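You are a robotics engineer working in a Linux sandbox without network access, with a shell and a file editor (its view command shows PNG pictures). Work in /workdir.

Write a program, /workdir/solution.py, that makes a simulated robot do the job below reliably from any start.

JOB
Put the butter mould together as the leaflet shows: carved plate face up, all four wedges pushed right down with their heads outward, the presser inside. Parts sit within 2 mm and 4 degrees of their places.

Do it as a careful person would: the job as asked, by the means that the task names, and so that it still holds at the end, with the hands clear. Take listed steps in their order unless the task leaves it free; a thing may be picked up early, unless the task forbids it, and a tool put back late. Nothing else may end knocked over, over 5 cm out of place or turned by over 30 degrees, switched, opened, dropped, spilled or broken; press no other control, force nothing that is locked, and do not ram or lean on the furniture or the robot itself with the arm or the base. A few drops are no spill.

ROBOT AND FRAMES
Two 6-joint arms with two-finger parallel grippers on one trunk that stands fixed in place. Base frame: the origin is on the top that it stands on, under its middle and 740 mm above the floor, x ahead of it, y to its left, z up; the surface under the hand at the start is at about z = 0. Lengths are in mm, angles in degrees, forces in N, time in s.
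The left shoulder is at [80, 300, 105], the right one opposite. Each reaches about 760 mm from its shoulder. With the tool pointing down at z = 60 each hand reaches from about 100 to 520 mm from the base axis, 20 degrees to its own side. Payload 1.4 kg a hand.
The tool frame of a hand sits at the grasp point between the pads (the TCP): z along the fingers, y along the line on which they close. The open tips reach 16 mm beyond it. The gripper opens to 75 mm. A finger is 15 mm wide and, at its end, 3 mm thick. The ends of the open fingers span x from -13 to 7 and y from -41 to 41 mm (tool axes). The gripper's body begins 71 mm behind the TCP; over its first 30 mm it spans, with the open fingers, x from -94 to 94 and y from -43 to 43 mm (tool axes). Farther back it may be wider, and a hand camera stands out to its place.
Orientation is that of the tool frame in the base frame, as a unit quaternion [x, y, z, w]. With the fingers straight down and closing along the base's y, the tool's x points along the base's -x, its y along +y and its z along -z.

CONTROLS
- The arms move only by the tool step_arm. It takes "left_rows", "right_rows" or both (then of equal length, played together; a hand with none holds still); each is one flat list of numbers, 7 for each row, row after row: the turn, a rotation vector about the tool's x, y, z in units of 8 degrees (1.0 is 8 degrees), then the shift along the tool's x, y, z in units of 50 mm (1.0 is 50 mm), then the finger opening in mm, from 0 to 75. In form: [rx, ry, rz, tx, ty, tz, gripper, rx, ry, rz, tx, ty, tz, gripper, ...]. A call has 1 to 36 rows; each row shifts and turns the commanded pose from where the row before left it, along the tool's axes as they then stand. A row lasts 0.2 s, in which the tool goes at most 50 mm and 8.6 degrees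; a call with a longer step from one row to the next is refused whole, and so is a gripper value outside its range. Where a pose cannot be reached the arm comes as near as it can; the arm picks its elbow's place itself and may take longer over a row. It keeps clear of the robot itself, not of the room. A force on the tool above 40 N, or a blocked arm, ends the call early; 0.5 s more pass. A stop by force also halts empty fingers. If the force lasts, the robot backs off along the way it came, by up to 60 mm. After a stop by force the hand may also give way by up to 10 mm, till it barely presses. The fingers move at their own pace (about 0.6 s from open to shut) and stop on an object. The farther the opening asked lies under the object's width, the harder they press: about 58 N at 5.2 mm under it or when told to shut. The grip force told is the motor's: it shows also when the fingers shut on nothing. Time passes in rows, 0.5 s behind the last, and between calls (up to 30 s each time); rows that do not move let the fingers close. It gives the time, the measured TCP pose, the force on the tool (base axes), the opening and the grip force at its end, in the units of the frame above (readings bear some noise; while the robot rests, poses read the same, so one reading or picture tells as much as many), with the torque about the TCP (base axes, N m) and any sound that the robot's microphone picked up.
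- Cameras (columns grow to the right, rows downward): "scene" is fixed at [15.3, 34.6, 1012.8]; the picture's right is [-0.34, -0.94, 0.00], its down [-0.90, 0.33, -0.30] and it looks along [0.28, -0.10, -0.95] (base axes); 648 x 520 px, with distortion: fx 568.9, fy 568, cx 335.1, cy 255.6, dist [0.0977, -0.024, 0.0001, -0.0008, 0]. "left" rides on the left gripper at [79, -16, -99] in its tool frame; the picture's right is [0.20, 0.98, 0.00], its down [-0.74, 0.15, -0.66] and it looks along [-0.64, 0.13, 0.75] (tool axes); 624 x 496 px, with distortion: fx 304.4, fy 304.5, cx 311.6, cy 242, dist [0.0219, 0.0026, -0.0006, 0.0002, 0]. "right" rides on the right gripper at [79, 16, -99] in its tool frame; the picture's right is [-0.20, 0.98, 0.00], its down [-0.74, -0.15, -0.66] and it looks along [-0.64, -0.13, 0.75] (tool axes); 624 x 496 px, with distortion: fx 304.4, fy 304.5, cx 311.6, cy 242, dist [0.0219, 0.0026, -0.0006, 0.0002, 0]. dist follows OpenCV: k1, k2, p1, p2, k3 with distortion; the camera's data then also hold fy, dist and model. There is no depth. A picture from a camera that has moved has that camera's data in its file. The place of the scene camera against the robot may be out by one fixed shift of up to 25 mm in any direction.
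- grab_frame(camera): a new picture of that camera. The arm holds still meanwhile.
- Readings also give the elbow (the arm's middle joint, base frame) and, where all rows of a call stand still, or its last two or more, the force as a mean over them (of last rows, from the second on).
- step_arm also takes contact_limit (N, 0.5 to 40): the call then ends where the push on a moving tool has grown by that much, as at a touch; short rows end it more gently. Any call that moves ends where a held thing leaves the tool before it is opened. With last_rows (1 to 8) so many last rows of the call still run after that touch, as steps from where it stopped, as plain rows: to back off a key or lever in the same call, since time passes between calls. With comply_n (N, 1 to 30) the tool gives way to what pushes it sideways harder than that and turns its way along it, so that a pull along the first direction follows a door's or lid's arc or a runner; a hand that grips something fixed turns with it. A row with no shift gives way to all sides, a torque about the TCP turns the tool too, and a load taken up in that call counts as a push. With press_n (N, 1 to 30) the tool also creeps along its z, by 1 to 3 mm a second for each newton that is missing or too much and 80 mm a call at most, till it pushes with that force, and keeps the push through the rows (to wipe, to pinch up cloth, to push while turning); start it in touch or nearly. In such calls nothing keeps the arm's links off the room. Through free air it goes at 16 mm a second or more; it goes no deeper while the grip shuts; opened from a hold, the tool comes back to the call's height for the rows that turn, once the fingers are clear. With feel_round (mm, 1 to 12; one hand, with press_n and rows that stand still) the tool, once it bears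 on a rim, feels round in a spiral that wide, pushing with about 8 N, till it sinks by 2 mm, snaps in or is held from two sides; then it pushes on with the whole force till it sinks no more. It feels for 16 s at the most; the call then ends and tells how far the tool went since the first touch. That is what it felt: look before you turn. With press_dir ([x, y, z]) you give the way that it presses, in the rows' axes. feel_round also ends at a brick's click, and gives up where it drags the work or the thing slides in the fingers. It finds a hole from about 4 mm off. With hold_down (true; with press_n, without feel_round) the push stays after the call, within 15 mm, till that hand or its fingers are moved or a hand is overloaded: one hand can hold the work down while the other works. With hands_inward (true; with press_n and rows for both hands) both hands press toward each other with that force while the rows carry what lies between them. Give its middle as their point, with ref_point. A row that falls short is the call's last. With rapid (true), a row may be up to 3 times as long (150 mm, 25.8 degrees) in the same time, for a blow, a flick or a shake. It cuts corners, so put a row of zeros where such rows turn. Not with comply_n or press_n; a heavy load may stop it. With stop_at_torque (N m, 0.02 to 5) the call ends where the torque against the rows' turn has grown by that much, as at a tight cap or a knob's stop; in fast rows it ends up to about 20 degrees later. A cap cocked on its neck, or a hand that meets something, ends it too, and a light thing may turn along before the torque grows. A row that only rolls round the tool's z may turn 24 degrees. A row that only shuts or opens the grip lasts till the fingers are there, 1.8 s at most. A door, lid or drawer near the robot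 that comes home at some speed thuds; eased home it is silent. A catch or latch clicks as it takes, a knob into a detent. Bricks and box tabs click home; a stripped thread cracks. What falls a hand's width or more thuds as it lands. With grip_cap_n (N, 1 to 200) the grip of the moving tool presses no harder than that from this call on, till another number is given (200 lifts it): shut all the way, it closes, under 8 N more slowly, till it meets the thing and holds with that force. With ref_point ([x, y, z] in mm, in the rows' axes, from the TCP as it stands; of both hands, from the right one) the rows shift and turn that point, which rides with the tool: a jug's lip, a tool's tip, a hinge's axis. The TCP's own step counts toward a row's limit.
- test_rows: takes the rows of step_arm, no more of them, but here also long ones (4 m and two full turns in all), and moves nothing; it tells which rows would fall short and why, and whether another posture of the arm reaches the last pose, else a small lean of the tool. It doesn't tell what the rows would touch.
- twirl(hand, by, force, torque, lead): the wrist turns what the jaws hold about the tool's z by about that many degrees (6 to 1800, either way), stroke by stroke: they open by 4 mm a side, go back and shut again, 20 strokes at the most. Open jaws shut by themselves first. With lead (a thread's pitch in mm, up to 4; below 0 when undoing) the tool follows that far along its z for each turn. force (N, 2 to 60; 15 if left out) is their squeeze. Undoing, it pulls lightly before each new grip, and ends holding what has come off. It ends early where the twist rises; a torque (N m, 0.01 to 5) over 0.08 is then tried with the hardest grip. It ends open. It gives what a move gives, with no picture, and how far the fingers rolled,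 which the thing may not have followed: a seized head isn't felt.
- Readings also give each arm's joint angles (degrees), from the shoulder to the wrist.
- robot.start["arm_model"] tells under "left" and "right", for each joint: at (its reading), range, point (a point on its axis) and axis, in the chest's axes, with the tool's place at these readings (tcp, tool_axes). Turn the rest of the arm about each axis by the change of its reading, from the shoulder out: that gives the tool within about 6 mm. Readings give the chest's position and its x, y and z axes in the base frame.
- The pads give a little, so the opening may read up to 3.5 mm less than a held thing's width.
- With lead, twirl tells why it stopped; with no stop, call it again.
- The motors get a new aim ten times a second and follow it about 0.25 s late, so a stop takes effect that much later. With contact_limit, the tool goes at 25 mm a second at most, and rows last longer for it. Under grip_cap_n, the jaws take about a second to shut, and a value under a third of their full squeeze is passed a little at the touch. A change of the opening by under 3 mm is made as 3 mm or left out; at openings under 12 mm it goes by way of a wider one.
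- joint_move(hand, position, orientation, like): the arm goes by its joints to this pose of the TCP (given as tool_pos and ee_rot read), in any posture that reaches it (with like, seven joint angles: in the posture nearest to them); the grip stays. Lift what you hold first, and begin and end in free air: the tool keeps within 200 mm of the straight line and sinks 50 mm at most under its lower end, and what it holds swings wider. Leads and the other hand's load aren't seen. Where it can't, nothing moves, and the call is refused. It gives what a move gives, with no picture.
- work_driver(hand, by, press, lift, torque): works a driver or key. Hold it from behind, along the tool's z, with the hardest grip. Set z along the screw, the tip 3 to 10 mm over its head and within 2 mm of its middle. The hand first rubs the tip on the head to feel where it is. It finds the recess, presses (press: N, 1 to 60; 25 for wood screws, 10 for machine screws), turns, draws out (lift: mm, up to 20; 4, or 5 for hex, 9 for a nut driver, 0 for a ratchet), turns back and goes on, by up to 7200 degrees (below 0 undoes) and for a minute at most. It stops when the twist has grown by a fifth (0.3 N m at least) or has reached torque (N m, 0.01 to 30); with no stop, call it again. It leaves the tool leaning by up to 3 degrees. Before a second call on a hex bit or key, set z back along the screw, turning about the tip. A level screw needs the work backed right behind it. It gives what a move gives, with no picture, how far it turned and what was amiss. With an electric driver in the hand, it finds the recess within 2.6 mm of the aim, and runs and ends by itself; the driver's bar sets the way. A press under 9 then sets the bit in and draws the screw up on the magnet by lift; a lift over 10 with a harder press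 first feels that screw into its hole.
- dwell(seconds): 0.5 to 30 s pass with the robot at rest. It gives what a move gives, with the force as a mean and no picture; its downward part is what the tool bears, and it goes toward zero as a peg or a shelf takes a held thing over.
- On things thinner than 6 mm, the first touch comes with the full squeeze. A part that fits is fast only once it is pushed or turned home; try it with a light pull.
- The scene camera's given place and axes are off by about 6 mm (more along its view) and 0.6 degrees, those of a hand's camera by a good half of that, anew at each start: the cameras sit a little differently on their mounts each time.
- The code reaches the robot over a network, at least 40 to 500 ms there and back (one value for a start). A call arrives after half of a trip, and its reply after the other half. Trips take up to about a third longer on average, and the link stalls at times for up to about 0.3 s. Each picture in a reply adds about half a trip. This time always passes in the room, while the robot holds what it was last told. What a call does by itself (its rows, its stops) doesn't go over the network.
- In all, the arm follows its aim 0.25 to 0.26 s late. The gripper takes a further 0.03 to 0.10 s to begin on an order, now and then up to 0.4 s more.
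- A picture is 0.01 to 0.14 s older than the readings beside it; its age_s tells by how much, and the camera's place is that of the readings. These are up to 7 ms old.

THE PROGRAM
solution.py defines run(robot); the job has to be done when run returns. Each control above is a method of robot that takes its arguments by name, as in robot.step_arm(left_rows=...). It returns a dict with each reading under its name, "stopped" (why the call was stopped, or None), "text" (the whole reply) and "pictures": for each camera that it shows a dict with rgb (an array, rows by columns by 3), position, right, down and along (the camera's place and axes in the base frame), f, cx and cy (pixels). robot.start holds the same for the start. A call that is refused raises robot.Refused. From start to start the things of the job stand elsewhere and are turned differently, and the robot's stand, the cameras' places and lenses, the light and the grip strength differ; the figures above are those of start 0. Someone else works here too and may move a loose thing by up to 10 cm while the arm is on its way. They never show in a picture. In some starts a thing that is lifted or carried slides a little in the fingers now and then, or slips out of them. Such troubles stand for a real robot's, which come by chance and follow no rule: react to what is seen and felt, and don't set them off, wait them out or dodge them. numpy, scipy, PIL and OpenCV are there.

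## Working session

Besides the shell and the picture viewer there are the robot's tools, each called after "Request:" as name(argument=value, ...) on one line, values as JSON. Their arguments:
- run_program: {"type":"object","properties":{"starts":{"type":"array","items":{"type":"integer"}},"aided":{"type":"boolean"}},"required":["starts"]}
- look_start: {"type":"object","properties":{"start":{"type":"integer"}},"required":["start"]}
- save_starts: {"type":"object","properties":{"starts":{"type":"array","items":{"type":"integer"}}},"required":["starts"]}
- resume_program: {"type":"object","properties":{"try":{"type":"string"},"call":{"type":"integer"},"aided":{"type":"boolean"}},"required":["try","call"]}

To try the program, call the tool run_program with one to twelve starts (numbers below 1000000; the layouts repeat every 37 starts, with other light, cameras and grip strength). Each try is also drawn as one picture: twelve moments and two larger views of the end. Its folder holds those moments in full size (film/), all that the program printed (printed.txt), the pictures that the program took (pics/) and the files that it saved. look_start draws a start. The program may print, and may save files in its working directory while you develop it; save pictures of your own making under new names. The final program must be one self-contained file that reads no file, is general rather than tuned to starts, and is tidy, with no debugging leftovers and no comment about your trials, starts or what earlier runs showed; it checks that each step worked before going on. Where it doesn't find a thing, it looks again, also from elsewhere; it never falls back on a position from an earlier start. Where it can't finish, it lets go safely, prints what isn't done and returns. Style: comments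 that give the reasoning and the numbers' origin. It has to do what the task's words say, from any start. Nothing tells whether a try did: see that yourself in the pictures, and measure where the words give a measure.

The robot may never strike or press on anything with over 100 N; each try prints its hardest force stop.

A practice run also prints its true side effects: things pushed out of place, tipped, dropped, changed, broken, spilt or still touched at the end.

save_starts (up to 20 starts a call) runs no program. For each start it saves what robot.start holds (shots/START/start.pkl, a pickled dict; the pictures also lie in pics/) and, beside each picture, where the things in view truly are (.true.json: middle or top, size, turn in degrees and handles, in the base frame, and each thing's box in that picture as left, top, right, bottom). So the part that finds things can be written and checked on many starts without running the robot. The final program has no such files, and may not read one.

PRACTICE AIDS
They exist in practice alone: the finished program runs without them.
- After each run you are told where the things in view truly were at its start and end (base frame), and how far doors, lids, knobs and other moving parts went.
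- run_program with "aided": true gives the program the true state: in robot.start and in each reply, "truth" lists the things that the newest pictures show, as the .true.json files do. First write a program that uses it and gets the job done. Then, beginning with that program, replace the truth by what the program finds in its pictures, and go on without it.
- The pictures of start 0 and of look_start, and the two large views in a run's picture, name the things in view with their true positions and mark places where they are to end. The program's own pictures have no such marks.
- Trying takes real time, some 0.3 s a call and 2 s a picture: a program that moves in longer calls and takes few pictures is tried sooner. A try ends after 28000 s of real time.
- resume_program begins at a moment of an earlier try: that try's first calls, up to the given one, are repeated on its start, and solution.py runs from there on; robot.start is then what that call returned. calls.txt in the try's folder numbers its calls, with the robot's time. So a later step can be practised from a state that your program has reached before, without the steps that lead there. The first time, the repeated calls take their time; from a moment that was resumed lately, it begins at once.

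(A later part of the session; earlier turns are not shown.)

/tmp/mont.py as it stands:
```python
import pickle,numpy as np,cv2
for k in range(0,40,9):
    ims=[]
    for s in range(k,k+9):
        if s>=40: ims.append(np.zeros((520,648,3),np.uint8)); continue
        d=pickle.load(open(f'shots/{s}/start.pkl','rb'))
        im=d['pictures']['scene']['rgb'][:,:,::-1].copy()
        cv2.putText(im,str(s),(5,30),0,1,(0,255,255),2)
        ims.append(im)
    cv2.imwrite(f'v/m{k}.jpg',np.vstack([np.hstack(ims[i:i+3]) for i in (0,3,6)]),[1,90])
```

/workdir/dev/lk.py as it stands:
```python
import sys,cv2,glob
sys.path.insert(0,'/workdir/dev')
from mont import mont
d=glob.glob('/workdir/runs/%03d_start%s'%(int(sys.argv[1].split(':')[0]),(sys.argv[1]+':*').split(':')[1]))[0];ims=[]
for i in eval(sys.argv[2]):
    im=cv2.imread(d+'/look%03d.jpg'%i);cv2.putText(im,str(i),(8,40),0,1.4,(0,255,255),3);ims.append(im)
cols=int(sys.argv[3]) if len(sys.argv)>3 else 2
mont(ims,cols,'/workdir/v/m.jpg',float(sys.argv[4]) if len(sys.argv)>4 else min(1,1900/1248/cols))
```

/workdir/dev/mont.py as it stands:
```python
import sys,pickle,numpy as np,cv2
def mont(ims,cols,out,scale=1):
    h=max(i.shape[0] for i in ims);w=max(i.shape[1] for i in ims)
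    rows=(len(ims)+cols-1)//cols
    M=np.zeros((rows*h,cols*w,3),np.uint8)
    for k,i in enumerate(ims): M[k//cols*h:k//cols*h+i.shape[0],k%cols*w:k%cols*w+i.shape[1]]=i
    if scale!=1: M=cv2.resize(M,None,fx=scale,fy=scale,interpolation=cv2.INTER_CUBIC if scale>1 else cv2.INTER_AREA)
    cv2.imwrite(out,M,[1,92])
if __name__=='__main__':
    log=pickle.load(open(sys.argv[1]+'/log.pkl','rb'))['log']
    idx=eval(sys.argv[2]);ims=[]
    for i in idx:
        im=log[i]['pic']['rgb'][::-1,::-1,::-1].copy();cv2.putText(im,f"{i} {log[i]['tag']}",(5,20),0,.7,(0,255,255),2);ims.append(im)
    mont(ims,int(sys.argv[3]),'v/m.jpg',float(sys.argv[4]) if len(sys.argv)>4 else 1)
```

```bash
cd /workdir; sed -n '/^PLAN c182/,/^PLAN c306/p' runs/023_start11/debug.txt | cut -c1-175; sed -n 120,200p dev/debug.py
```

```text
PLAN c182 t364 wedge left lean 45  width 20 from [409.64 -87.9    5.78] to board [85.  36.5 20.4] cost 7.5
  look 70 l call 184 (0.1s) wed 110/0.91 wed 87/0.99 wed 59/0.90 blo 33/1.00
  look 71 l call 186 (0.1s) wed 119/0.92 wed 132/0.95 wed 97/0.77 blo 74/1.00
  look 72 l call 188 (0.1s) wed 105/0.90 wed 126/0.90 wed 84/0.81 blo 116/0.95
  grasped gap 18.9 err [ 0.56  0.    0.    0.   -0.05  0.  ]
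  look 73 l call 192 (0.2s) wed 132/0.89 wed 75/0.97 blo 71/0.99 | REJ wed 135/0.74 | REJ wed 135/0.78 | wed 132/0.83
  lifted c192 t381 err [ 1.56 -0.11 -0.73  0.5   1.96 -1.65]
  look 74 l call 194 (0.7s) REJ sid 6/1.00 sid 117/0.92 end 74/0.92 end 39/1.00 wed 49/0.96 wed 37/0.78 wed 28/0.82 blo 108/0.94 pre 68/0.69 | sid 6/1.00 sid 116/0.92 end 74/0
  sized up c194 t389 63
  look 75 l call 196 (0.5s) REJ sid 51/1.00 end 26/0.88 wed 43/0.88 wed 42/0.88 blo 146/0.92 pre 72/0.69 | sid 51/1.00 end 26/0.85 wed 43/0.88 wed 43/0.88 blo 145/0.93 | pre 7
  look 76 l call 198 (0.2s) pla 6/1.00 sid 1/1.00 sid 117/0.79 end 77/0.81 wed 46/0.85 wed 43/0.91 blo 134/0.84 pre 56/0.80 | wed 122/0.91
  look 77 l call 200 (0.3s) sid 6/1.00 sid 106/0.71 end 65/0.88 wed 46/0.85 wed 45/0.89 blo 114/0.96 pre 56/0.80 | wed 120/0.95
    steer [ 1.14  0.3  42.3  -0.06  0.23  0.31]
  brought c200 t401 [ 0.14  0.3   0.3  -0.06  0.23  0.31] inhand [ 0.04  0.66  0.98 -0.73  3.92 -3.18]
    lower_in [ 1.14  0.3  42.3  -0.06  0.23  0.31]
    lower_in [ 0.74  0.23 38.21  0.23  0.11 -0.24]
    lower_in [ 0.56  1.96 37.98  0.63  0.15 -0.32]
rub wedge 4 z 38.0
  circled [ 0.09  2.34 37.89  1.27  0.32 -0.14] [-0.2  1.1  2.5]
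  look 78 l call 204 (0.5s) REJ boa 3/0.00 sid 7/1.00 sid 110/0.88 end 68/0.82 wed 46/0.85 wed 44/0.91 blo 103/0.92 pre 60/0.72 | boa 2/0.00 sid 7/1.00 sid 109/0.88 end 68/0.8
    lower_in [ 0.11  0.22 37.55  1.24  0.47  0.3 ]
    lower_in [-0.4   2.44 37.54  0.78  0.57 -0.34]
rub wedge 7 z 37.5
  circled [-0.41  1.47 37.56  0.53  0.62 -0.24] [0.4 2.4 3.5]
  look 79 l call 207 (0.2s) boa 6/0.00 sid 7/1.00 sid 109/0.86 end 68/0.85 wed 47/0.89 wed 42/0.81 blo 109/0.94 pre 61/0.74 | wed 115/0.94
    lower_in [ 0.17 -0.52 37.71  0.44  0.82 -0.03]
    lower_in [-0.4   0.6  37.53  0.34  0.64  0.05]
rub wedge 10 z 37.5
  circled [ 0.72  3.91 37.79  1.34  0.42 -0.48] [-0.7  1.1  2.5]
  look 80 l call 210 (0.3s) sid 5/0.40 sid 100/0.95 end 67/0.84 wed 49/0.90 wed 43/0.84 blo 105/0.93 pre 76/0.72 | REJ wed 118/0.87 | wed 126/0.95
    lower_in [ 0.83 -0.21 38.21 -3.13  0.8   0.02]
    lower_in [-0.42  3.22 37.84  0.71  0.58 -0.27]
rub wedge 13 z 37.8
  circled [ 1.49 -0.22 37.98  0.18  0.02  0.07] [0.6 1.6 2.5]
  look 81 l call 213 (0.4s) REJ sid 7/1.00 sid 101/0.88 end 63/0.92 wed 51/0.92 wed 44/0.89 blo 85/0.95 pre 82/0.65 | sid 7/1.00 sid 101/0.86 end 63/0.92 wed 51/0.94 wed 45/0.
    lower_in [ 1.83 -2.01 37.45 -0.04  0.05  0.06]
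    lower_in [ 1.17 -0.32 37.3   0.1   0.02  0.13]
SETBACK c214 t434 the wedge does not go in
PLAN c218 t439 wedge left lean 53  width 20 from [176.19 135.47 119.19] to board [85.  36.5 20.4] cost 0.4
  look 82 l call 220 (0.3s) end 25/0.84 wed 46/0.87 wed 30/0.77 blo 131/0.95 pre 101/0.74 | wed 117/0.86 | REJ wed 114/0.87 | REJ wed 118/0.92
  sized up c220 t443 11
  look 83 l call 222 (0.3s) sid 17/1.00 end 7/1.00 wed 53/0.91 wed 45/0.91 blo 155/0.94 pre 103/0.82 | wed 117/0.86 | REJ wed 117/0.85 | REJ wed 114/0.94
  look 84 l call 224 (0.3s) sid 4/1.00 sid 102/0.85 end 79/0.86 wed 50/0.90 wed 46/0.83 blo 108/0.94 pre 84/0.77 | wed 116/0.87 | REJ wed 115/0.90 | REJ wed 115/0.90
  look 85 l call 226 (0.2s) sid 6/1.00 sid 97/0.91 end 63/0.84 wed 50/0.82 wed 45/0.80 blo 97/0.94 pre 87/0.84 | wed 115/0.90
    steer [ 1.46 -1.07 42.18 -0.27  0.34  0.05]
  look 86 l call 228 (0.2s) sid 6/1.00 sid 101/0.95 end 60/0.88 wed 51/0.84 wed 45/0.91 blo 96/0.96 pre 93/0.76 | wed 115/0.90
    steer [ 0.75 -0.43 42.2  -0.32  0.05  0.34]
  brought c228 t458 [-0.25 -0.43  0.2  -0.32  0.05  0.34] inhand [-0.25  0.08  0.42 -0.63  0.3  -0.47]
    lower_in [ 0.75 -0.43 42.2  -0.32  0.05  0.34]
    lower_in [-0.13  0.16 37.62  0.26  0.33 -0.05]
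    lower_in [ 0.66  2.03 37.44  0.69  0.19  0.08]
rub wedge 4 z 37.4
  circled [ 1.24  2.07 34.65  1.    0.1  -0.33] [-1.3  0.4 -0.7]
  look 87 l call 232 (0.4s) REJ sid 5/1.00 sid 97/0.75 end 59/0.86 wed 50/0.94 wed 49/0.88 blo 64/0.89 pre 92/0.67 | sid 5/1.00 sid 97/0.74 end 59/0.86 wed 50/0.94 wed 48/0.88
    lower_in [ 1.27  3.85 34.91  1.08  0.12  0.15]
    lower_in [ 0.02  4.92 33.01  1.29  0.35 -0.42]
rub wedge 7 z 33.0
  circled [ 2.1   2.95 30.47  1.04 -0.05 -0.55] [1.7 1.2 0.2]
  look 88 l call 235 (0.2s) sid 5/0.00 sid 100/0.81 end 69/0.84 wed 49/0.90 wed 46/0.93 blo 46/0.89 pre 75/0.84 | wed 98/0.97
    lower_in [ 1.91  5.15 30.13  0.99  0.06 -0.06]
    lower_in [-0.25  6.78 22.    1.7   0.46 -0.6 ]
SETBACK c236 t474 the wedge has gone down beside its seat
PLAN c240 t480 wedge left lean 54  width 20 from [177.45 140.16 119.88] to board [85.  36.5 20.4] cost 0.5
  look 89 l call 242 (0.3s) end 22/0.82 wed 48/0.92 wed 28/0.82 blo 136/0.93 pre 88/0.78 | wed 114/0.87 | REJ wed 114/0.87 | REJ wed 114/0.94
  sized up c242 t484 8
  look 90 l call 244 (0.3s) sid 14/1.00 wed 55/0.91 wed 47/0.83 blo 162/0.90 pre 107/0.79 | wed 112/0.84 | REJ wed 112/0.84 | REJ wed 114/0.91
  look 91 l call 246 (0.2s) sid 4/0.00 sid 95/0.75 end 78/0.95 wed 55/0.95 wed 45/0.91 blo 101/0.91 pre 93/0.74 | wed 113/0.92
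  look 92 l call 248 (0.3s) sid 6/0.33 sid 98/0.74 end 63/0.94 wed 47/0.77 wed 44/0.91 blo 103/0.95 pre 103/0.76 | wed 112/0.88 | REJ wed 113/0.92 | REJ wed 115/0.93
    steer [ 1.64 -1.21 41.73 -0.18  0.17 -0.13]
  look 93 l call 250 (0.4s) REJ sid 6/0.33 sid 101/0.67 end 62/0.89 wed 53/0.91 wed 44/0.86 blo 104/0.94 pre 89/0.70 | sid 6/0.33 sid 101/0.67 end 62/0.89 wed 53/0.91 wed 43/0
    steer [ 1.37 -0.74 42.58 -0.25  0.03  0.61]
  look 94 l call 252 (0.4s) REJ sid 6/0.33 sid 98/0.77 end 69/0.96 wed 47/0.77 wed 47/0.87 blo 99/0.97 pre 102/0.72 | sid 6/0.50 sid 98/0.77 end 69/0.96 wed 47/0.77 wed 46/0.8
    steer [ 2.62 -0.57 41.04  0.03 -0.11 -0.14]
  brought c252 t503 [ 1.62 -0.57 -0.96  0.03 -0.11 -0.14] inhand [-0.01  0.01  0.08 -0.35 -0.12 -0.23]
    lower_in [ 2.62 -0.57 41.04  0.03 -0.11 -0.14]
    lower_in [-0.44  2.11 37.87  0.52  0.21 -0.04]
    lower_in [-0.22  3.44 37.18  0.88  0.28 -0.18]
rub wedge 4 z 37.2
  circled [ 0.13  3.59 37.32  1.26  0.19 -0.04] [0.1 0.6 1.3]
  look 95 l call 256 (0.2s) sid 6/1.00 sid 98/0.81 end 60/0.83 wed 52/0.79 wed 45/0.87 blo 72/0.93 pre 102/0.75 | wed 105/0.93
    lower_in [-0.06  0.95 37.17  1.18  0.44  0.06]
    lower_in [-0.2   3.16 37.17  0.97  0.44 -0.09]
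rub wedge 7 z 37.2
  circled [ 0.45 -1.63 33.16 -0.38  0.06  0.33] [0.2 2.1 0.2]
  look 96 l call 259 (0.4s) REJ boa 7/1.00 sid 11/0.73 sid 107/0.81 end 62/0.79 wed 48/0.73 wed 45/0.89 blo 62/0.94 pre 96/0.72 | boa 7/1.00 sid 11/0.73 sid 108/0.82 end 63/0.
    lower_in [ 0.91 -2.96 33.14 -0.4   0.14  0.33]
    lower_in [-0.05 -1.45 30.81 -0.3   0.15  0.58]
    lower_in [ 0.14  3.02 27.3   0.97  0.03  0.84]
    lower_in [-0.43  3.51 25.61  1.28  0.3   0.43]
rub wedge 10 z 25.6
  circled [ 0.83  0.58 22.5   0.36 -0.39 -0.05] [0.8 0.7 1.2]
  look 97 l call 264 (0.3s) boa 12/1.00 sid 8/0.75 sid 103/0.75 end 71/0.76 wed 50/0.74 wed 43/0.93 blo 20/0.75 pre 28/0.75 | wed 83/0.88 | REJ wed 85/0.98 | REJ wed 112/0.79
    lower_in [ 0.24  2.68 22.39  0.42 -0.04  0.64]
    lower_in [-0.85  1.6  17.82  0.49  0.33 -0.05]
  down c265 t531 [-0.85  1.6  17.82  0.49  0.33 -0.05] [-0.3 -0.6  1.1]
  look 98 l call 270 (0.2s) sid 54/1.00 end 30/0.87 wed 52/0.81 wed 48/0.90 blo 147/0.92 pre 132/0.79 | wed 67/0.93
    done [ 0.45 -0.2   0.14  0.41 -0.73  0.27]
PLAN c270 t537 wedge right lean 30  width 7 from [ 414.27 -200.13    5.83] to board [-85.   36.5  20.4] cost 7.4
  look 99 r call 273 (0.1s) wed 34/1.00 wed 29/0.79 blo 86/0.87 pre 31/0.90
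  look 100 r call 275 (0.1s) wed 57/0.88 wed 43/0.88 blo 56/0.95 pre 42/0.93
  look 101 r call 277 (0.1s) wed 54/1.00 wed 49/0.80 blo 33/0.91 pre 3/1.00
  grasped gap 6.2 err [ 0.01  0.   -0.62 -0.    0.16  0.  ]
  look 102 r call 281 (0.1s) blo 37/1.00 pre 47/0.94 | REJ 
  lifted c281 t561 err [ 0.01  0.   -0.62 -0.    0.16  0.  ]
  look 103 r call 283 (0.3s) boa 124/0.96 pla 81/0.89 sid 149/0.89 sid 125/0.64 end 128/0.84 end 40/0.72 wed 46/1.00 blo 33/0.97 rac 766/0.91 | REJ 
  sized up c283 t567 303
  look 104 r call 285 (0.3s) boa 91/1.00 sid 38/0.61 sid 51/0.80 end 64/0.91 wed 47/0.83 blo 56/0.93 rac 430/0.93 | REJ 
  look 105 r call 287 (0.2s) boa 72/1.00 sid 58/0.84 sid 18/0.67 end 71/0.92 wed 71/0.90 blo 31/1.00 rac 401/0.82 | REJ 
  look 106 r call 289 (0.2s) boa 74/1.00 sid 61/0.87 sid 25/0.68 end 79/0.96 wed 73/0.90 blo 31/1.00 rac 397/0.89 | REJ 
    steer [-1.8  -0.96 42.04  0.16 -0.06 -0.28]
  look 107 r call 291 (0.3s) boa 73/0.99 sid 59/0.86 sid 25/0.76 end 80/0.95 wed 72/0.92 blo 30/1.00 rac 405/0.89 | REJ 
    steer [-3.12 -1.   42.08  0.05  0.27 -0.13]
  look 108 r call 293 (0.2s) boa 74/1.00 sid 63/0.86 sid 24/0.88 end 83/0.98 wed 70/0.94 blo 31/1.00 rac 412/0.89 | REJ 
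    steer [-0.84 -0.96 41.84  0.32 -0.05  0.05]
  brought c293 t586 [ 0.16 -0.96 -0.16  0.32 -0.05  0.05] inhand [ 0.01  0.   -0.62 -0.    0.16  0.  ]
    lower_in [-0.84 -0.96 41.84  0.32 -0.05  0.05]
    lower_in [-2.16 -1.96 37.3  -0.31  0.46  0.16]
    lower_in [-2.97 -2.94 37.04 -0.8   0.8   0.17]
rub wedge 4 z 37.0
  circled [-4.02 -1.39 37.29 -0.5   0.93 -0.02] [-0.1  2.3  3.2]
  look 109 r call 297 (0.2s) boa 73/1.00 sid 62/0.89 sid 25/0.68 end 78/0.96 wed 75/0.92 blo 25/0.96 rac 400/0.84 | REJ 
    lower_in [-3.75 -2.92 37.67 -0.41  1.02 -0.07]
    lower_in [-3.32 -1.99 37.06 -0.62  0.93 -0.07]
rub wedge 7 z 37.1
  circled [-1.54  1.38 29.26  0.48  0.14 -0.12] [-0.4 -0.4 -1.3]
  look 110 r call 300 (0.3s) boa 70/1.00 sid 61/0.82 sid 23/0.52 end 81/0.94 wed 81/0.90 blo 23/1.00 rac 368/0.90 | REJ 
    lower_in [-2.36  0.32 29.14  0.54  0.28 -0.16]
    lower_in [-1.45  1.3  12.24  0.5   0.12 -0.09]
  down c301 t602 [-1.45  1.3  12.24  0.5   0.12 -0.09] [-0.4  1.  -0.4]
  look 111 r call 306 (0.3s) boa 87/1.00 pla 21/1.00 sid 24/0.62 sid 59/0.78 end 91/0.91 wed 42/0.81 blo 33/0.97 rac 397/0.87 | wed 39/0.87 | REJ wed 39/0.90
    done [ 0.6  -0.23 -0.45  0.02  0.43 -0.03]
PLAN c306 t607 block right lean 0  width 44 from [ 410.42 -151.38    0.  ] to table [270. -40.   0.] cost 0.8
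traced('take', after=lambda r,b,p: print('  lifted', now(), 'err', vector_of(p.part.values[p.part]@p.grip.pose)))
traced('bring', after=lambda r,b,p: print('  brought', now(), p.miss()-np.r_[p.seat.gate,0,0,0], 'inhand', vector_of(p.part.values[p.part]@p.grip.pose)))
traced('rub', before=lambda p,s,r: print('rub', p.part.kind, r, 'z %.1f'%p.miss()[2]), after=lambda _,p,s,r: print('  circled', p.miss(), force(p.hand)))
for _n in ('lower_in','slide_on','set_down'): traced(_n, after=lambda r,b,p: print('  down', now(), p.miss(), force(p.hand)))
traced('size_up', after=lambda r,b,h,t,tool: print('  sized up', now(), b.sight(h,b.way_up(h,tool)[-1],t)))
traced('recover', before=lambda b,p: print('SETBACK', now(), sys.exc_info()[1]))
_inspect = Job.inspect
def inspect(self):
    _inspect(self); p = self.bench.all('presser')[0]
    if p.seat: print('INSPECTED', now(), self.bench.values[p][:3,3])
Job.inspect = inspect
traced('push_home', before=lambda b,w,f: print('PLAN push', f, now()))
_follow = Hand.follow
DBG['moves'] = []
def follow(self, path, speed=FAST, shaking=False, settle=False):
    q0, d0 = self.q.copy(), self.droop.copy()
    _follow(self, path, speed, shaking, settle)
    DBG['moves'].append(dict(side=self.side, call=DBG['calls'], q0=q0, want=np.array(path[-1]), droop=d0, aim=self.aim.copy(), q=self.q.copy(), settle=settle, shaking=shaking, speed=speed, load=self.load and self.load.kind, who=sys._getframe(1).f_code.co_name+' '+sys._getframe(2).f_code.co_name, force=force(self)))
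Hand.follow = follow
_miss = Plan.miss
def miss(self):
    m = _miss(self); who = sys._getframe(1).f_code.co_name
    if (who != 'done' or sys._getframe(2).f_code.co_name == 'release') and who in ('done','push_home','slide_on','lower_in','push','steer') and LINES[-1] != '    %s %s'%(who, m): print('    %s %s'%(who, m))
    return m
Plan.miss = miss
_run = run
_print = print
LINES = []
def print(*a): LINES.append(' '.join(str(x) for x in a))
def run(robot):
    try: _run(Spy(robot))
    except Exception as e: print(' ', traceback.format_exc()); print('CRASH', repr(e))
    finally:
        print('END', now(), 'real %.0f'%(time.time()-DBG['t0']))
        pickle.dump(DBG['log'], open('log.pkl','wb')); pickle.dump(DBG['moves'], open('moves.pkl','wb')); open('debug.txt','w').write('\n'.join(LINES)+'\n')
        _print(' / '.join(l.strip()[:60] for l in LINES if l[:1] != ' ' and not l.startswith('PLAN'))[-330:])
```

```bash
cd /workdir; python3 dev/lk.py 23:11 "[77,80,86,88,94,97]" 3 0.62
```

```text
(no output)
```

View /workdir/v/m.jpg

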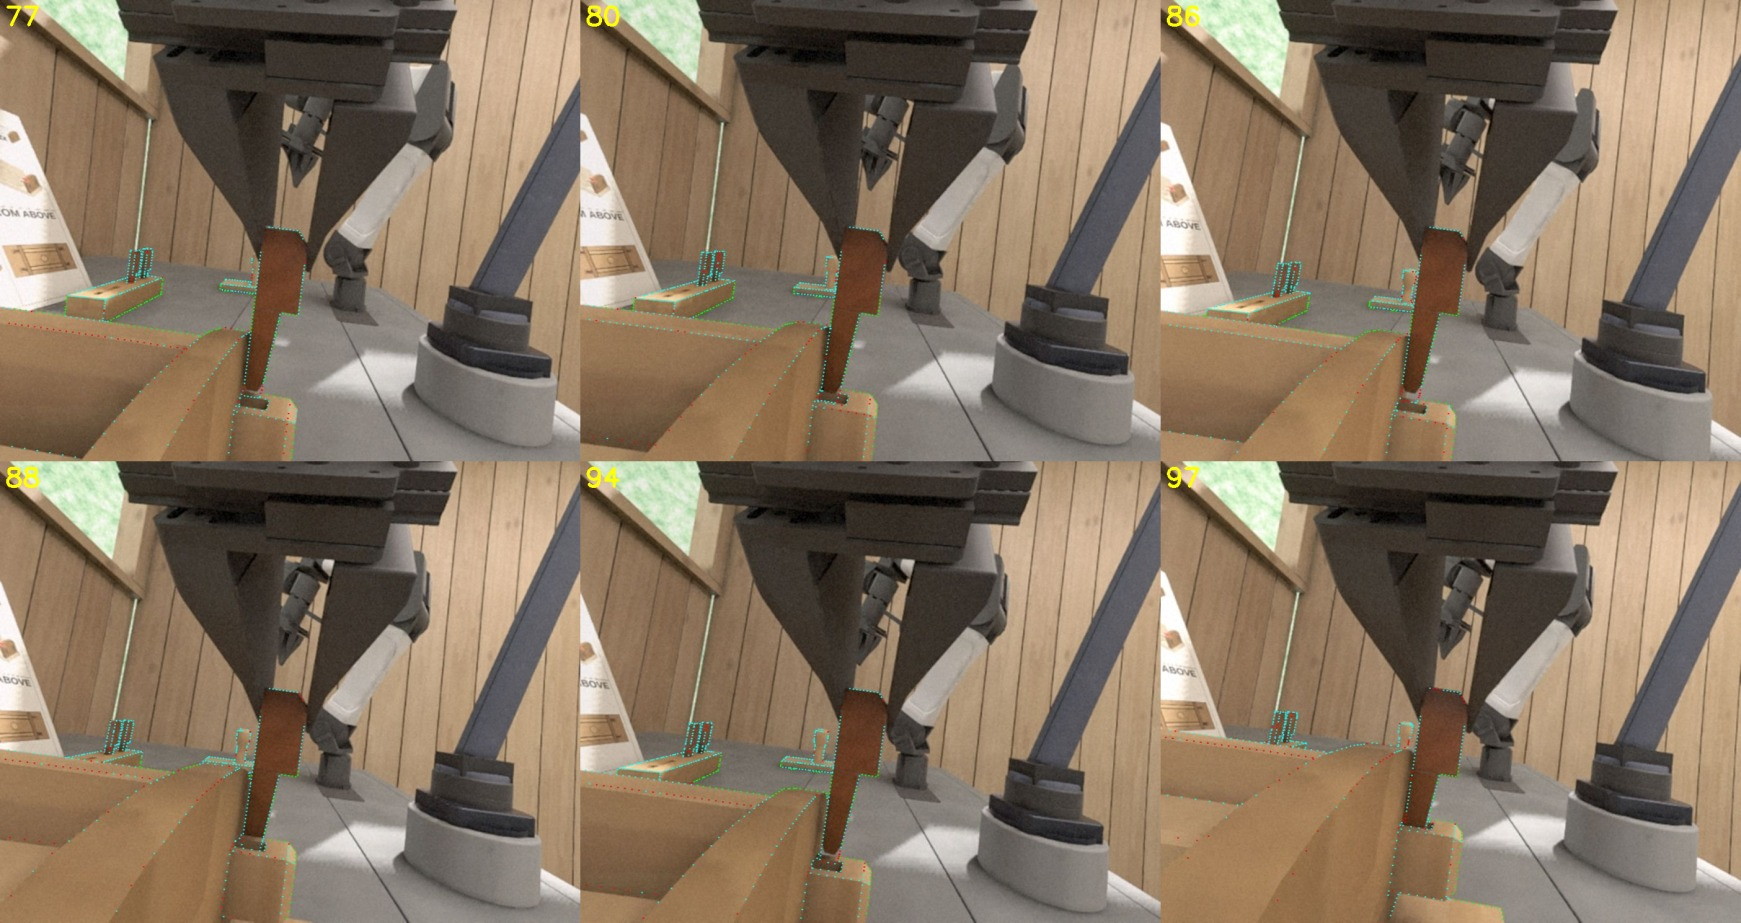

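```bash
cd /workdir; sed -n '/^PLAN c178/,/^PLAN c262/p' runs/023_start13/debug.txt | cut -c1-165
```

```text
PLAN c178 t452 end left lean 10  width 14 from [246.09 433.43   8.25] to board [77.  0. 16.] cost 1.5
  look 68 l call 180 (0.1s) end 181/0.89 rac 865/0.83
  look 69 l call 182 (0.1s) end 209/0.85 rac 906/0.82
  look 70 l call 184 (0.1s) end 214/0.87 rac 931/0.81
  grasped gap 13.2 err [0.46 0.   1.37 0.   0.2  0.  ]
  look 71 l call 188 (0.3s) rac 950/0.86 | end 145/0.88 | REJ end 143/0.90 | REJ end 143/0.88
  lifted c188 t471 err [ 0.44  0.05  1.33 -0.15  0.26  0.16]
  sized up c188 t471 410
  look 72 l call 191 (0.4s) boa 45/0.42 pla 92/0.86 sid 104/0.84 sid 176/0.96 wed 45/0.87 wed 37/0.86 wed 31/0.74 wed 30/0.93 blo 95/0.87 pre 13/0.92 | end 146/0.79 
  look 73 l call 193 (0.4s) boa 56/0.93 pla 68/0.99 sid 152/0.87 sid 168/0.95 wed 30/0.93 wed 16/0.94 wed 5/1.00 blo 82/0.80 | end 146/0.81 | REJ end 144/0.82 | REJ 
  look 74 l call 195 (0.4s) boa 73/0.93 pla 64/0.97 sid 148/0.92 sid 158/0.96 wed 30/0.90 wed 8/0.62 wed 1/1.00 blo 75/0.69 | REJ end 143/0.80 | REJ end 145/0.80 | e
    steer [46.24  3.92  4.27  3.11 -0.18  0.53]
  look 75 l call 197 (0.4s) boa 65/0.92 pla 64/0.98 sid 146/0.90 sid 159/0.94 wed 41/0.98 wed 16/0.88 wed 5/1.00 wed 1/1.00 blo 94/0.81 | end 148/0.81 | REJ end 144/
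    steer [45.21  1.32  5.3   0.29 -0.4  -0.14]
  look 76 l call 199 (0.4s) boa 64/0.91 pla 62/1.00 sid 148/0.93 sid 159/0.96 wed 38/0.87 wed 15/0.87 wed 8/0.88 wed 2/1.00 blo 90/0.81 | end 148/0.86 | REJ end 144/
    steer [45.53  1.3   5.49  0.1  -0.56  0.12]
  brought c199 t496 [ 0.53  1.3   3.49  0.1  -0.56  0.12] inhand [-0.2  -0.21 -0.35 -0.3   3.22 -0.11]
    slide_on [45.53  1.3   5.49  0.1  -0.56  0.12]
  look 77 l call 201 (0.4s) boa 64/0.94 pla 61/1.00 sid 149/0.91 sid 160/0.96 wed 38/0.95 wed 14/0.79 wed 6/0.83 wed 1/1.00 blo 88/0.86 | end 147/0.82 | REJ end 144/
    push [45.62  1.29  5.37  0.12 -0.46  0.22]
  look 78 l call 204 (0.4s) boa 78/0.94 pla 60/0.95 sid 141/0.97 sid 144/0.89 wed 46/0.98 wed 17/0.76 wed 8/0.88 wed 4/1.00 blo 100/0.86 | end 124/0.83 | REJ end 123
    push [40.59  2.37  5.88 -0.09 -2.72  0.3 ]
  look 79 l call 206 (0.4s) boa 68/0.96 pla 63/0.98 sid 142/0.94 sid 148/0.91 wed 44/0.95 wed 17/0.88 wed 5/1.00 wed 2/1.00 blo 98/0.78 | end 127/0.85 | REJ end 123/
    push [40.06  0.21  5.84 -0.09 -1.4   0.34]
SETBACK c206 t508 the end does not find the tenons
PLAN c210 t516 end left lean 13  width 14 from [425.69  97.89 111.45] to board [77.  0. 16.] cost 0.8
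  sized up c210 t516 378
  look 80 l call 212 (0.4s) boa 43/0.37 pla 83/0.95 sid 58/0.90 sid 194/0.92 end 6/0.83 wed 49/0.86 wed 34/0.91 wed 29/0.86 wed 29/0.97 blo 110/0.82 pre 6/1.00 | end
  look 81 l call 214 (0.4s) boa 55/0.93 pla 63/1.00 sid 150/0.94 sid 169/0.92 wed 33/0.76 wed 17/0.94 wed 7/0.71 wed 1/1.00 blo 92/0.90 | end 144/0.77 | REJ end 143/
  look 82 l call 216 (0.4s) boa 68/0.97 pla 62/0.98 sid 148/0.94 sid 163/0.93 wed 38/0.92 wed 14/0.86 wed 7/0.86 blo 91/0.86 | end 144/0.83 | REJ end 144/0.83 | REJ 
    steer [46.63  2.69  6.56  0.3  -0.67 -0.01]
  look 83 l call 218 (0.4s) boa 63/0.95 pla 60/1.00 sid 147/0.96 sid 165/0.93 wed 38/0.92 wed 14/0.93 wed 7/1.00 blo 92/0.82 | end 145/0.83 | REJ end 143/0.78 | REJ 
    steer [47.06  1.33  5.41  0.09 -0.56  0.07]
  look 84 l call 220 (0.4s) boa 63/0.95 pla 62/0.98 sid 149/0.97 sid 164/0.95 wed 39/0.95 wed 15/0.80 wed 6/0.83 blo 92/0.87 | end 145/0.83 | REJ end 146/0.85 | REJ 
    steer [46.87  1.43  5.37  0.15 -0.67 -0.05]
  brought c220 t534 [ 1.87  1.43  3.37  0.15 -0.67 -0.05] inhand [-0.06  0.    0.13  0.11 -0.04  0.07]
    slide_on [46.87  1.43  5.37  0.15 -0.67 -0.05]
  look 85 l call 222 (0.4s) boa 63/0.90 pla 62/0.98 sid 149/0.95 sid 167/0.91 wed 39/0.87 wed 15/0.93 wed 8/0.88 wed 1/1.00 blo 90/0.86 | end 145/0.86 | REJ end 147/
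    push [47.02  1.55  5.2   0.01 -0.8   0.14]
  look 86 l call 225 (0.4s) boa 79/0.94 pla 60/0.98 sid 147/0.97 sid 147/0.94 wed 46/0.96 wed 17/0.76 wed 11/0.64 wed 3/1.00 blo 99/0.84 | end 125/0.86 | REJ end 124
    push [40.52  2.23  5.74 -0.04 -2.72  0.03]
  look 87 l call 227 (0.4s) boa 75/0.88 pla 62/0.97 sid 144/0.97 sid 153/0.90 wed 43/0.98 wed 15/0.73 wed 7/1.00 wed 2/1.00 blo 89/0.84 | end 125/0.78 | REJ end 124/
    push [39.8   1.62  5.56  0.02 -1.37  0.35]
SETBACK c227 t546 the end does not find the tenons
  look 88 r call 234 (0.2s) boa 151/0.97 pla 74/0.99 sid 179/0.93 sid 168/0.90 end 79/0.97 wed 1/1.00 blo 60/0.97 rac 267/0.89
  look 89 r call 236 (0.2s) boa 115/0.83 pla 62/0.89 sid 217/0.80 sid 154/0.92 end 156/0.91 wed 5/1.00 blo 51/0.86
  look 90 r call 239 (0.4s) boa 93/0.99 pla 120/0.98 sid 211/0.86 sid 206/0.69 end 120/0.97 rac 576/0.88 | REJ end 142/0.58 | end 141/0.96
  look 91 r call 241 (0.5s) boa 200/0.98 sid 121/0.87 sid 175/0.82 end 72/0.93 blo 38/1.00 rac 229/0.85 | end 195/0.89 | REJ end 194/0.89 | REJ end 195/0.90
  HUNT c241 t589 [295.22 124.74] 4 (0s) sid 737/0.85 sid 714/0.86 end 429/0.91
PLAN c241 t589 end left lean 9  width 14 from [196.94 420.08 190.75] to board [77.  0. 16.] cost 0.8
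  sized up c241 t589 391
  look 92 l call 244 (0.4s) boa 44/0.43 pla 89/0.91 sid 60/0.75 sid 188/0.91 wed 46/0.85 wed 35/0.89 wed 31/0.71 wed 29/1.00 blo 110/0.85 pre 16/0.88 | end 146/0.76 
  look 93 l call 246 (0.4s) boa 57/0.93 pla 68/1.00 sid 148/0.93 sid 168/0.93 wed 31/0.81 wed 13/0.85 wed 4/1.00 blo 85/0.79 | end 146/0.81 | REJ end 146/0.82 | REJ 
  look 94 l call 248 (0.4s) boa 69/0.97 pla 63/0.97 sid 148/0.94 sid 163/0.93 wed 30/0.97 wed 10/0.80 wed 1/1.00 blo 77/0.70 | end 146/0.81 | REJ end 146/0.81 | REJ 
    steer [45.83  0.64  3.87 -0.17 -0.14  0.27]
  look 95 l call 250 (0.4s) boa 69/0.99 pla 63/0.97 sid 148/0.95 sid 157/0.90 wed 28/0.93 wed 9/0.89 wed 2/1.00 blo 76/0.68 | end 146/0.81 | REJ end 146/0.83 | REJ e
    steer [45.58  0.07  2.06 -0.07 -0.23 -0.05]
  brought c250 t612 [ 0.58  0.07  0.06 -0.07 -0.23 -0.05] inhand [-0.86  0.4  -0.29 -0.25  0.51  0.03]
    slide_on [45.58  0.07  2.06 -0.07 -0.23 -0.05]
  look 96 l call 252 (0.4s) boa 70/0.99 pla 64/0.97 sid 150/0.95 sid 155/0.94 wed 30/0.97 wed 9/0.89 wed 2/0.50 blo 73/0.68 | end 146/0.86 | REJ end 145/0.83 | REJ e
    push [45.38  0.08  0.85 -0.03 -0.33  0.01]
  look 97 l call 255 (0.4s) boa 123/0.88 pla 66/0.97 sid 122/0.98 sid 125/0.94 wed 29/1.00 wed 7/0.86 wed 1/1.00 blo 85/0.86 | end 122/0.82 | REJ end 123/0.84 | REJ 
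    push [27.03  0.26  0.69  0.2  -0.25  0.19]
  look 98 l call 257 (0.4s) boa 154/0.94 pla 54/0.96 sid 119/0.86 sid 104/0.94 end 17/0.88 wed 25/0.96 wed 4/1.00 blo 83/0.90 | end 104/0.88 | REJ end 103/0.85 | REJ
    push [-0.63  1.04  1.14  0.06  0.17 -0.01]
  down c257 t625 [-0.63  1.04  1.14  0.06  0.17 -0.01] [ 1.7  0.3 -0.4]
  look 99 l call 262 (0.3s) boa 95/0.92 pla 77/0.96 sid 137/0.90 sid 163/0.90 end 47/0.87 wed 16/0.94 blo 59/0.88 | end 131/0.91
    done [-0.23  0.89  0.39  0.37 -0.08 -0.04]
PLAN c262 t631 wedge left lean 45  width 7 from [516.85 -55.5    5.99] to board [ 85.  -36.5  20.4] cost 6.6
```

```bash
cd /workdir; grep -E "look (71|72|73|74|90|91|92) " runs/023_start13/debug.txt | cut -c1-330; python3 dev/lk.py 23:13 "[71,72,73,74,90,94]" 3 0.62
```

```text
  look 71 l call 188 (0.3s) rac 950/0.86 | end 145/0.88 | REJ end 143/0.90 | REJ end 143/0.88
  look 72 l call 191 (0.4s) boa 45/0.42 pla 92/0.86 sid 104/0.84 sid 176/0.96 wed 45/0.87 wed 37/0.86 wed 31/0.74 wed 30/0.93 blo 95/0.87 pre 13/0.92 | end 146/0.79 | REJ end 143/0.80 | REJ end 142/0.81
  look 73 l call 193 (0.4s) boa 56/0.93 pla 68/0.99 sid 152/0.87 sid 168/0.95 wed 30/0.93 wed 16/0.94 wed 5/1.00 blo 82/0.80 | end 146/0.81 | REJ end 144/0.82 | REJ end 145/0.83
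  look 74 l call 195 (0.4s) boa 73/0.93 pla 64/0.97 sid 148/0.92 sid 158/0.96 wed 30/0.90 wed 8/0.62 wed 1/1.00 blo 75/0.69 | REJ end 143/0.80 | REJ end 145/0.80 | end 147/0.87
  look 90 r call 239 (0.4s) boa 93/0.99 pla 120/0.98 sid 211/0.86 sid 206/0.69 end 120/0.97 rac 576/0.88 | REJ end 142/0.58 | end 141/0.96
  look 91 r call 241 (0.5s) boa 200/0.98 sid 121/0.87 sid 175/0.82 end 72/0.93 blo 38/1.00 rac 229/0.85 | end 195/0.89 | REJ end 194/0.89 | REJ end 195/0.90
  look 92 l call 244 (0.4s) boa 44/0.43 pla 89/0.91 sid 60/0.75 sid 188/0.91 wed 46/0.85 wed 35/0.89 wed 31/0.71 wed 29/1.00 blo 110/0.85 pre 16/0.88 | end 146/0.76 | REJ end 145/0.77 | REJ end 144/0.78
```

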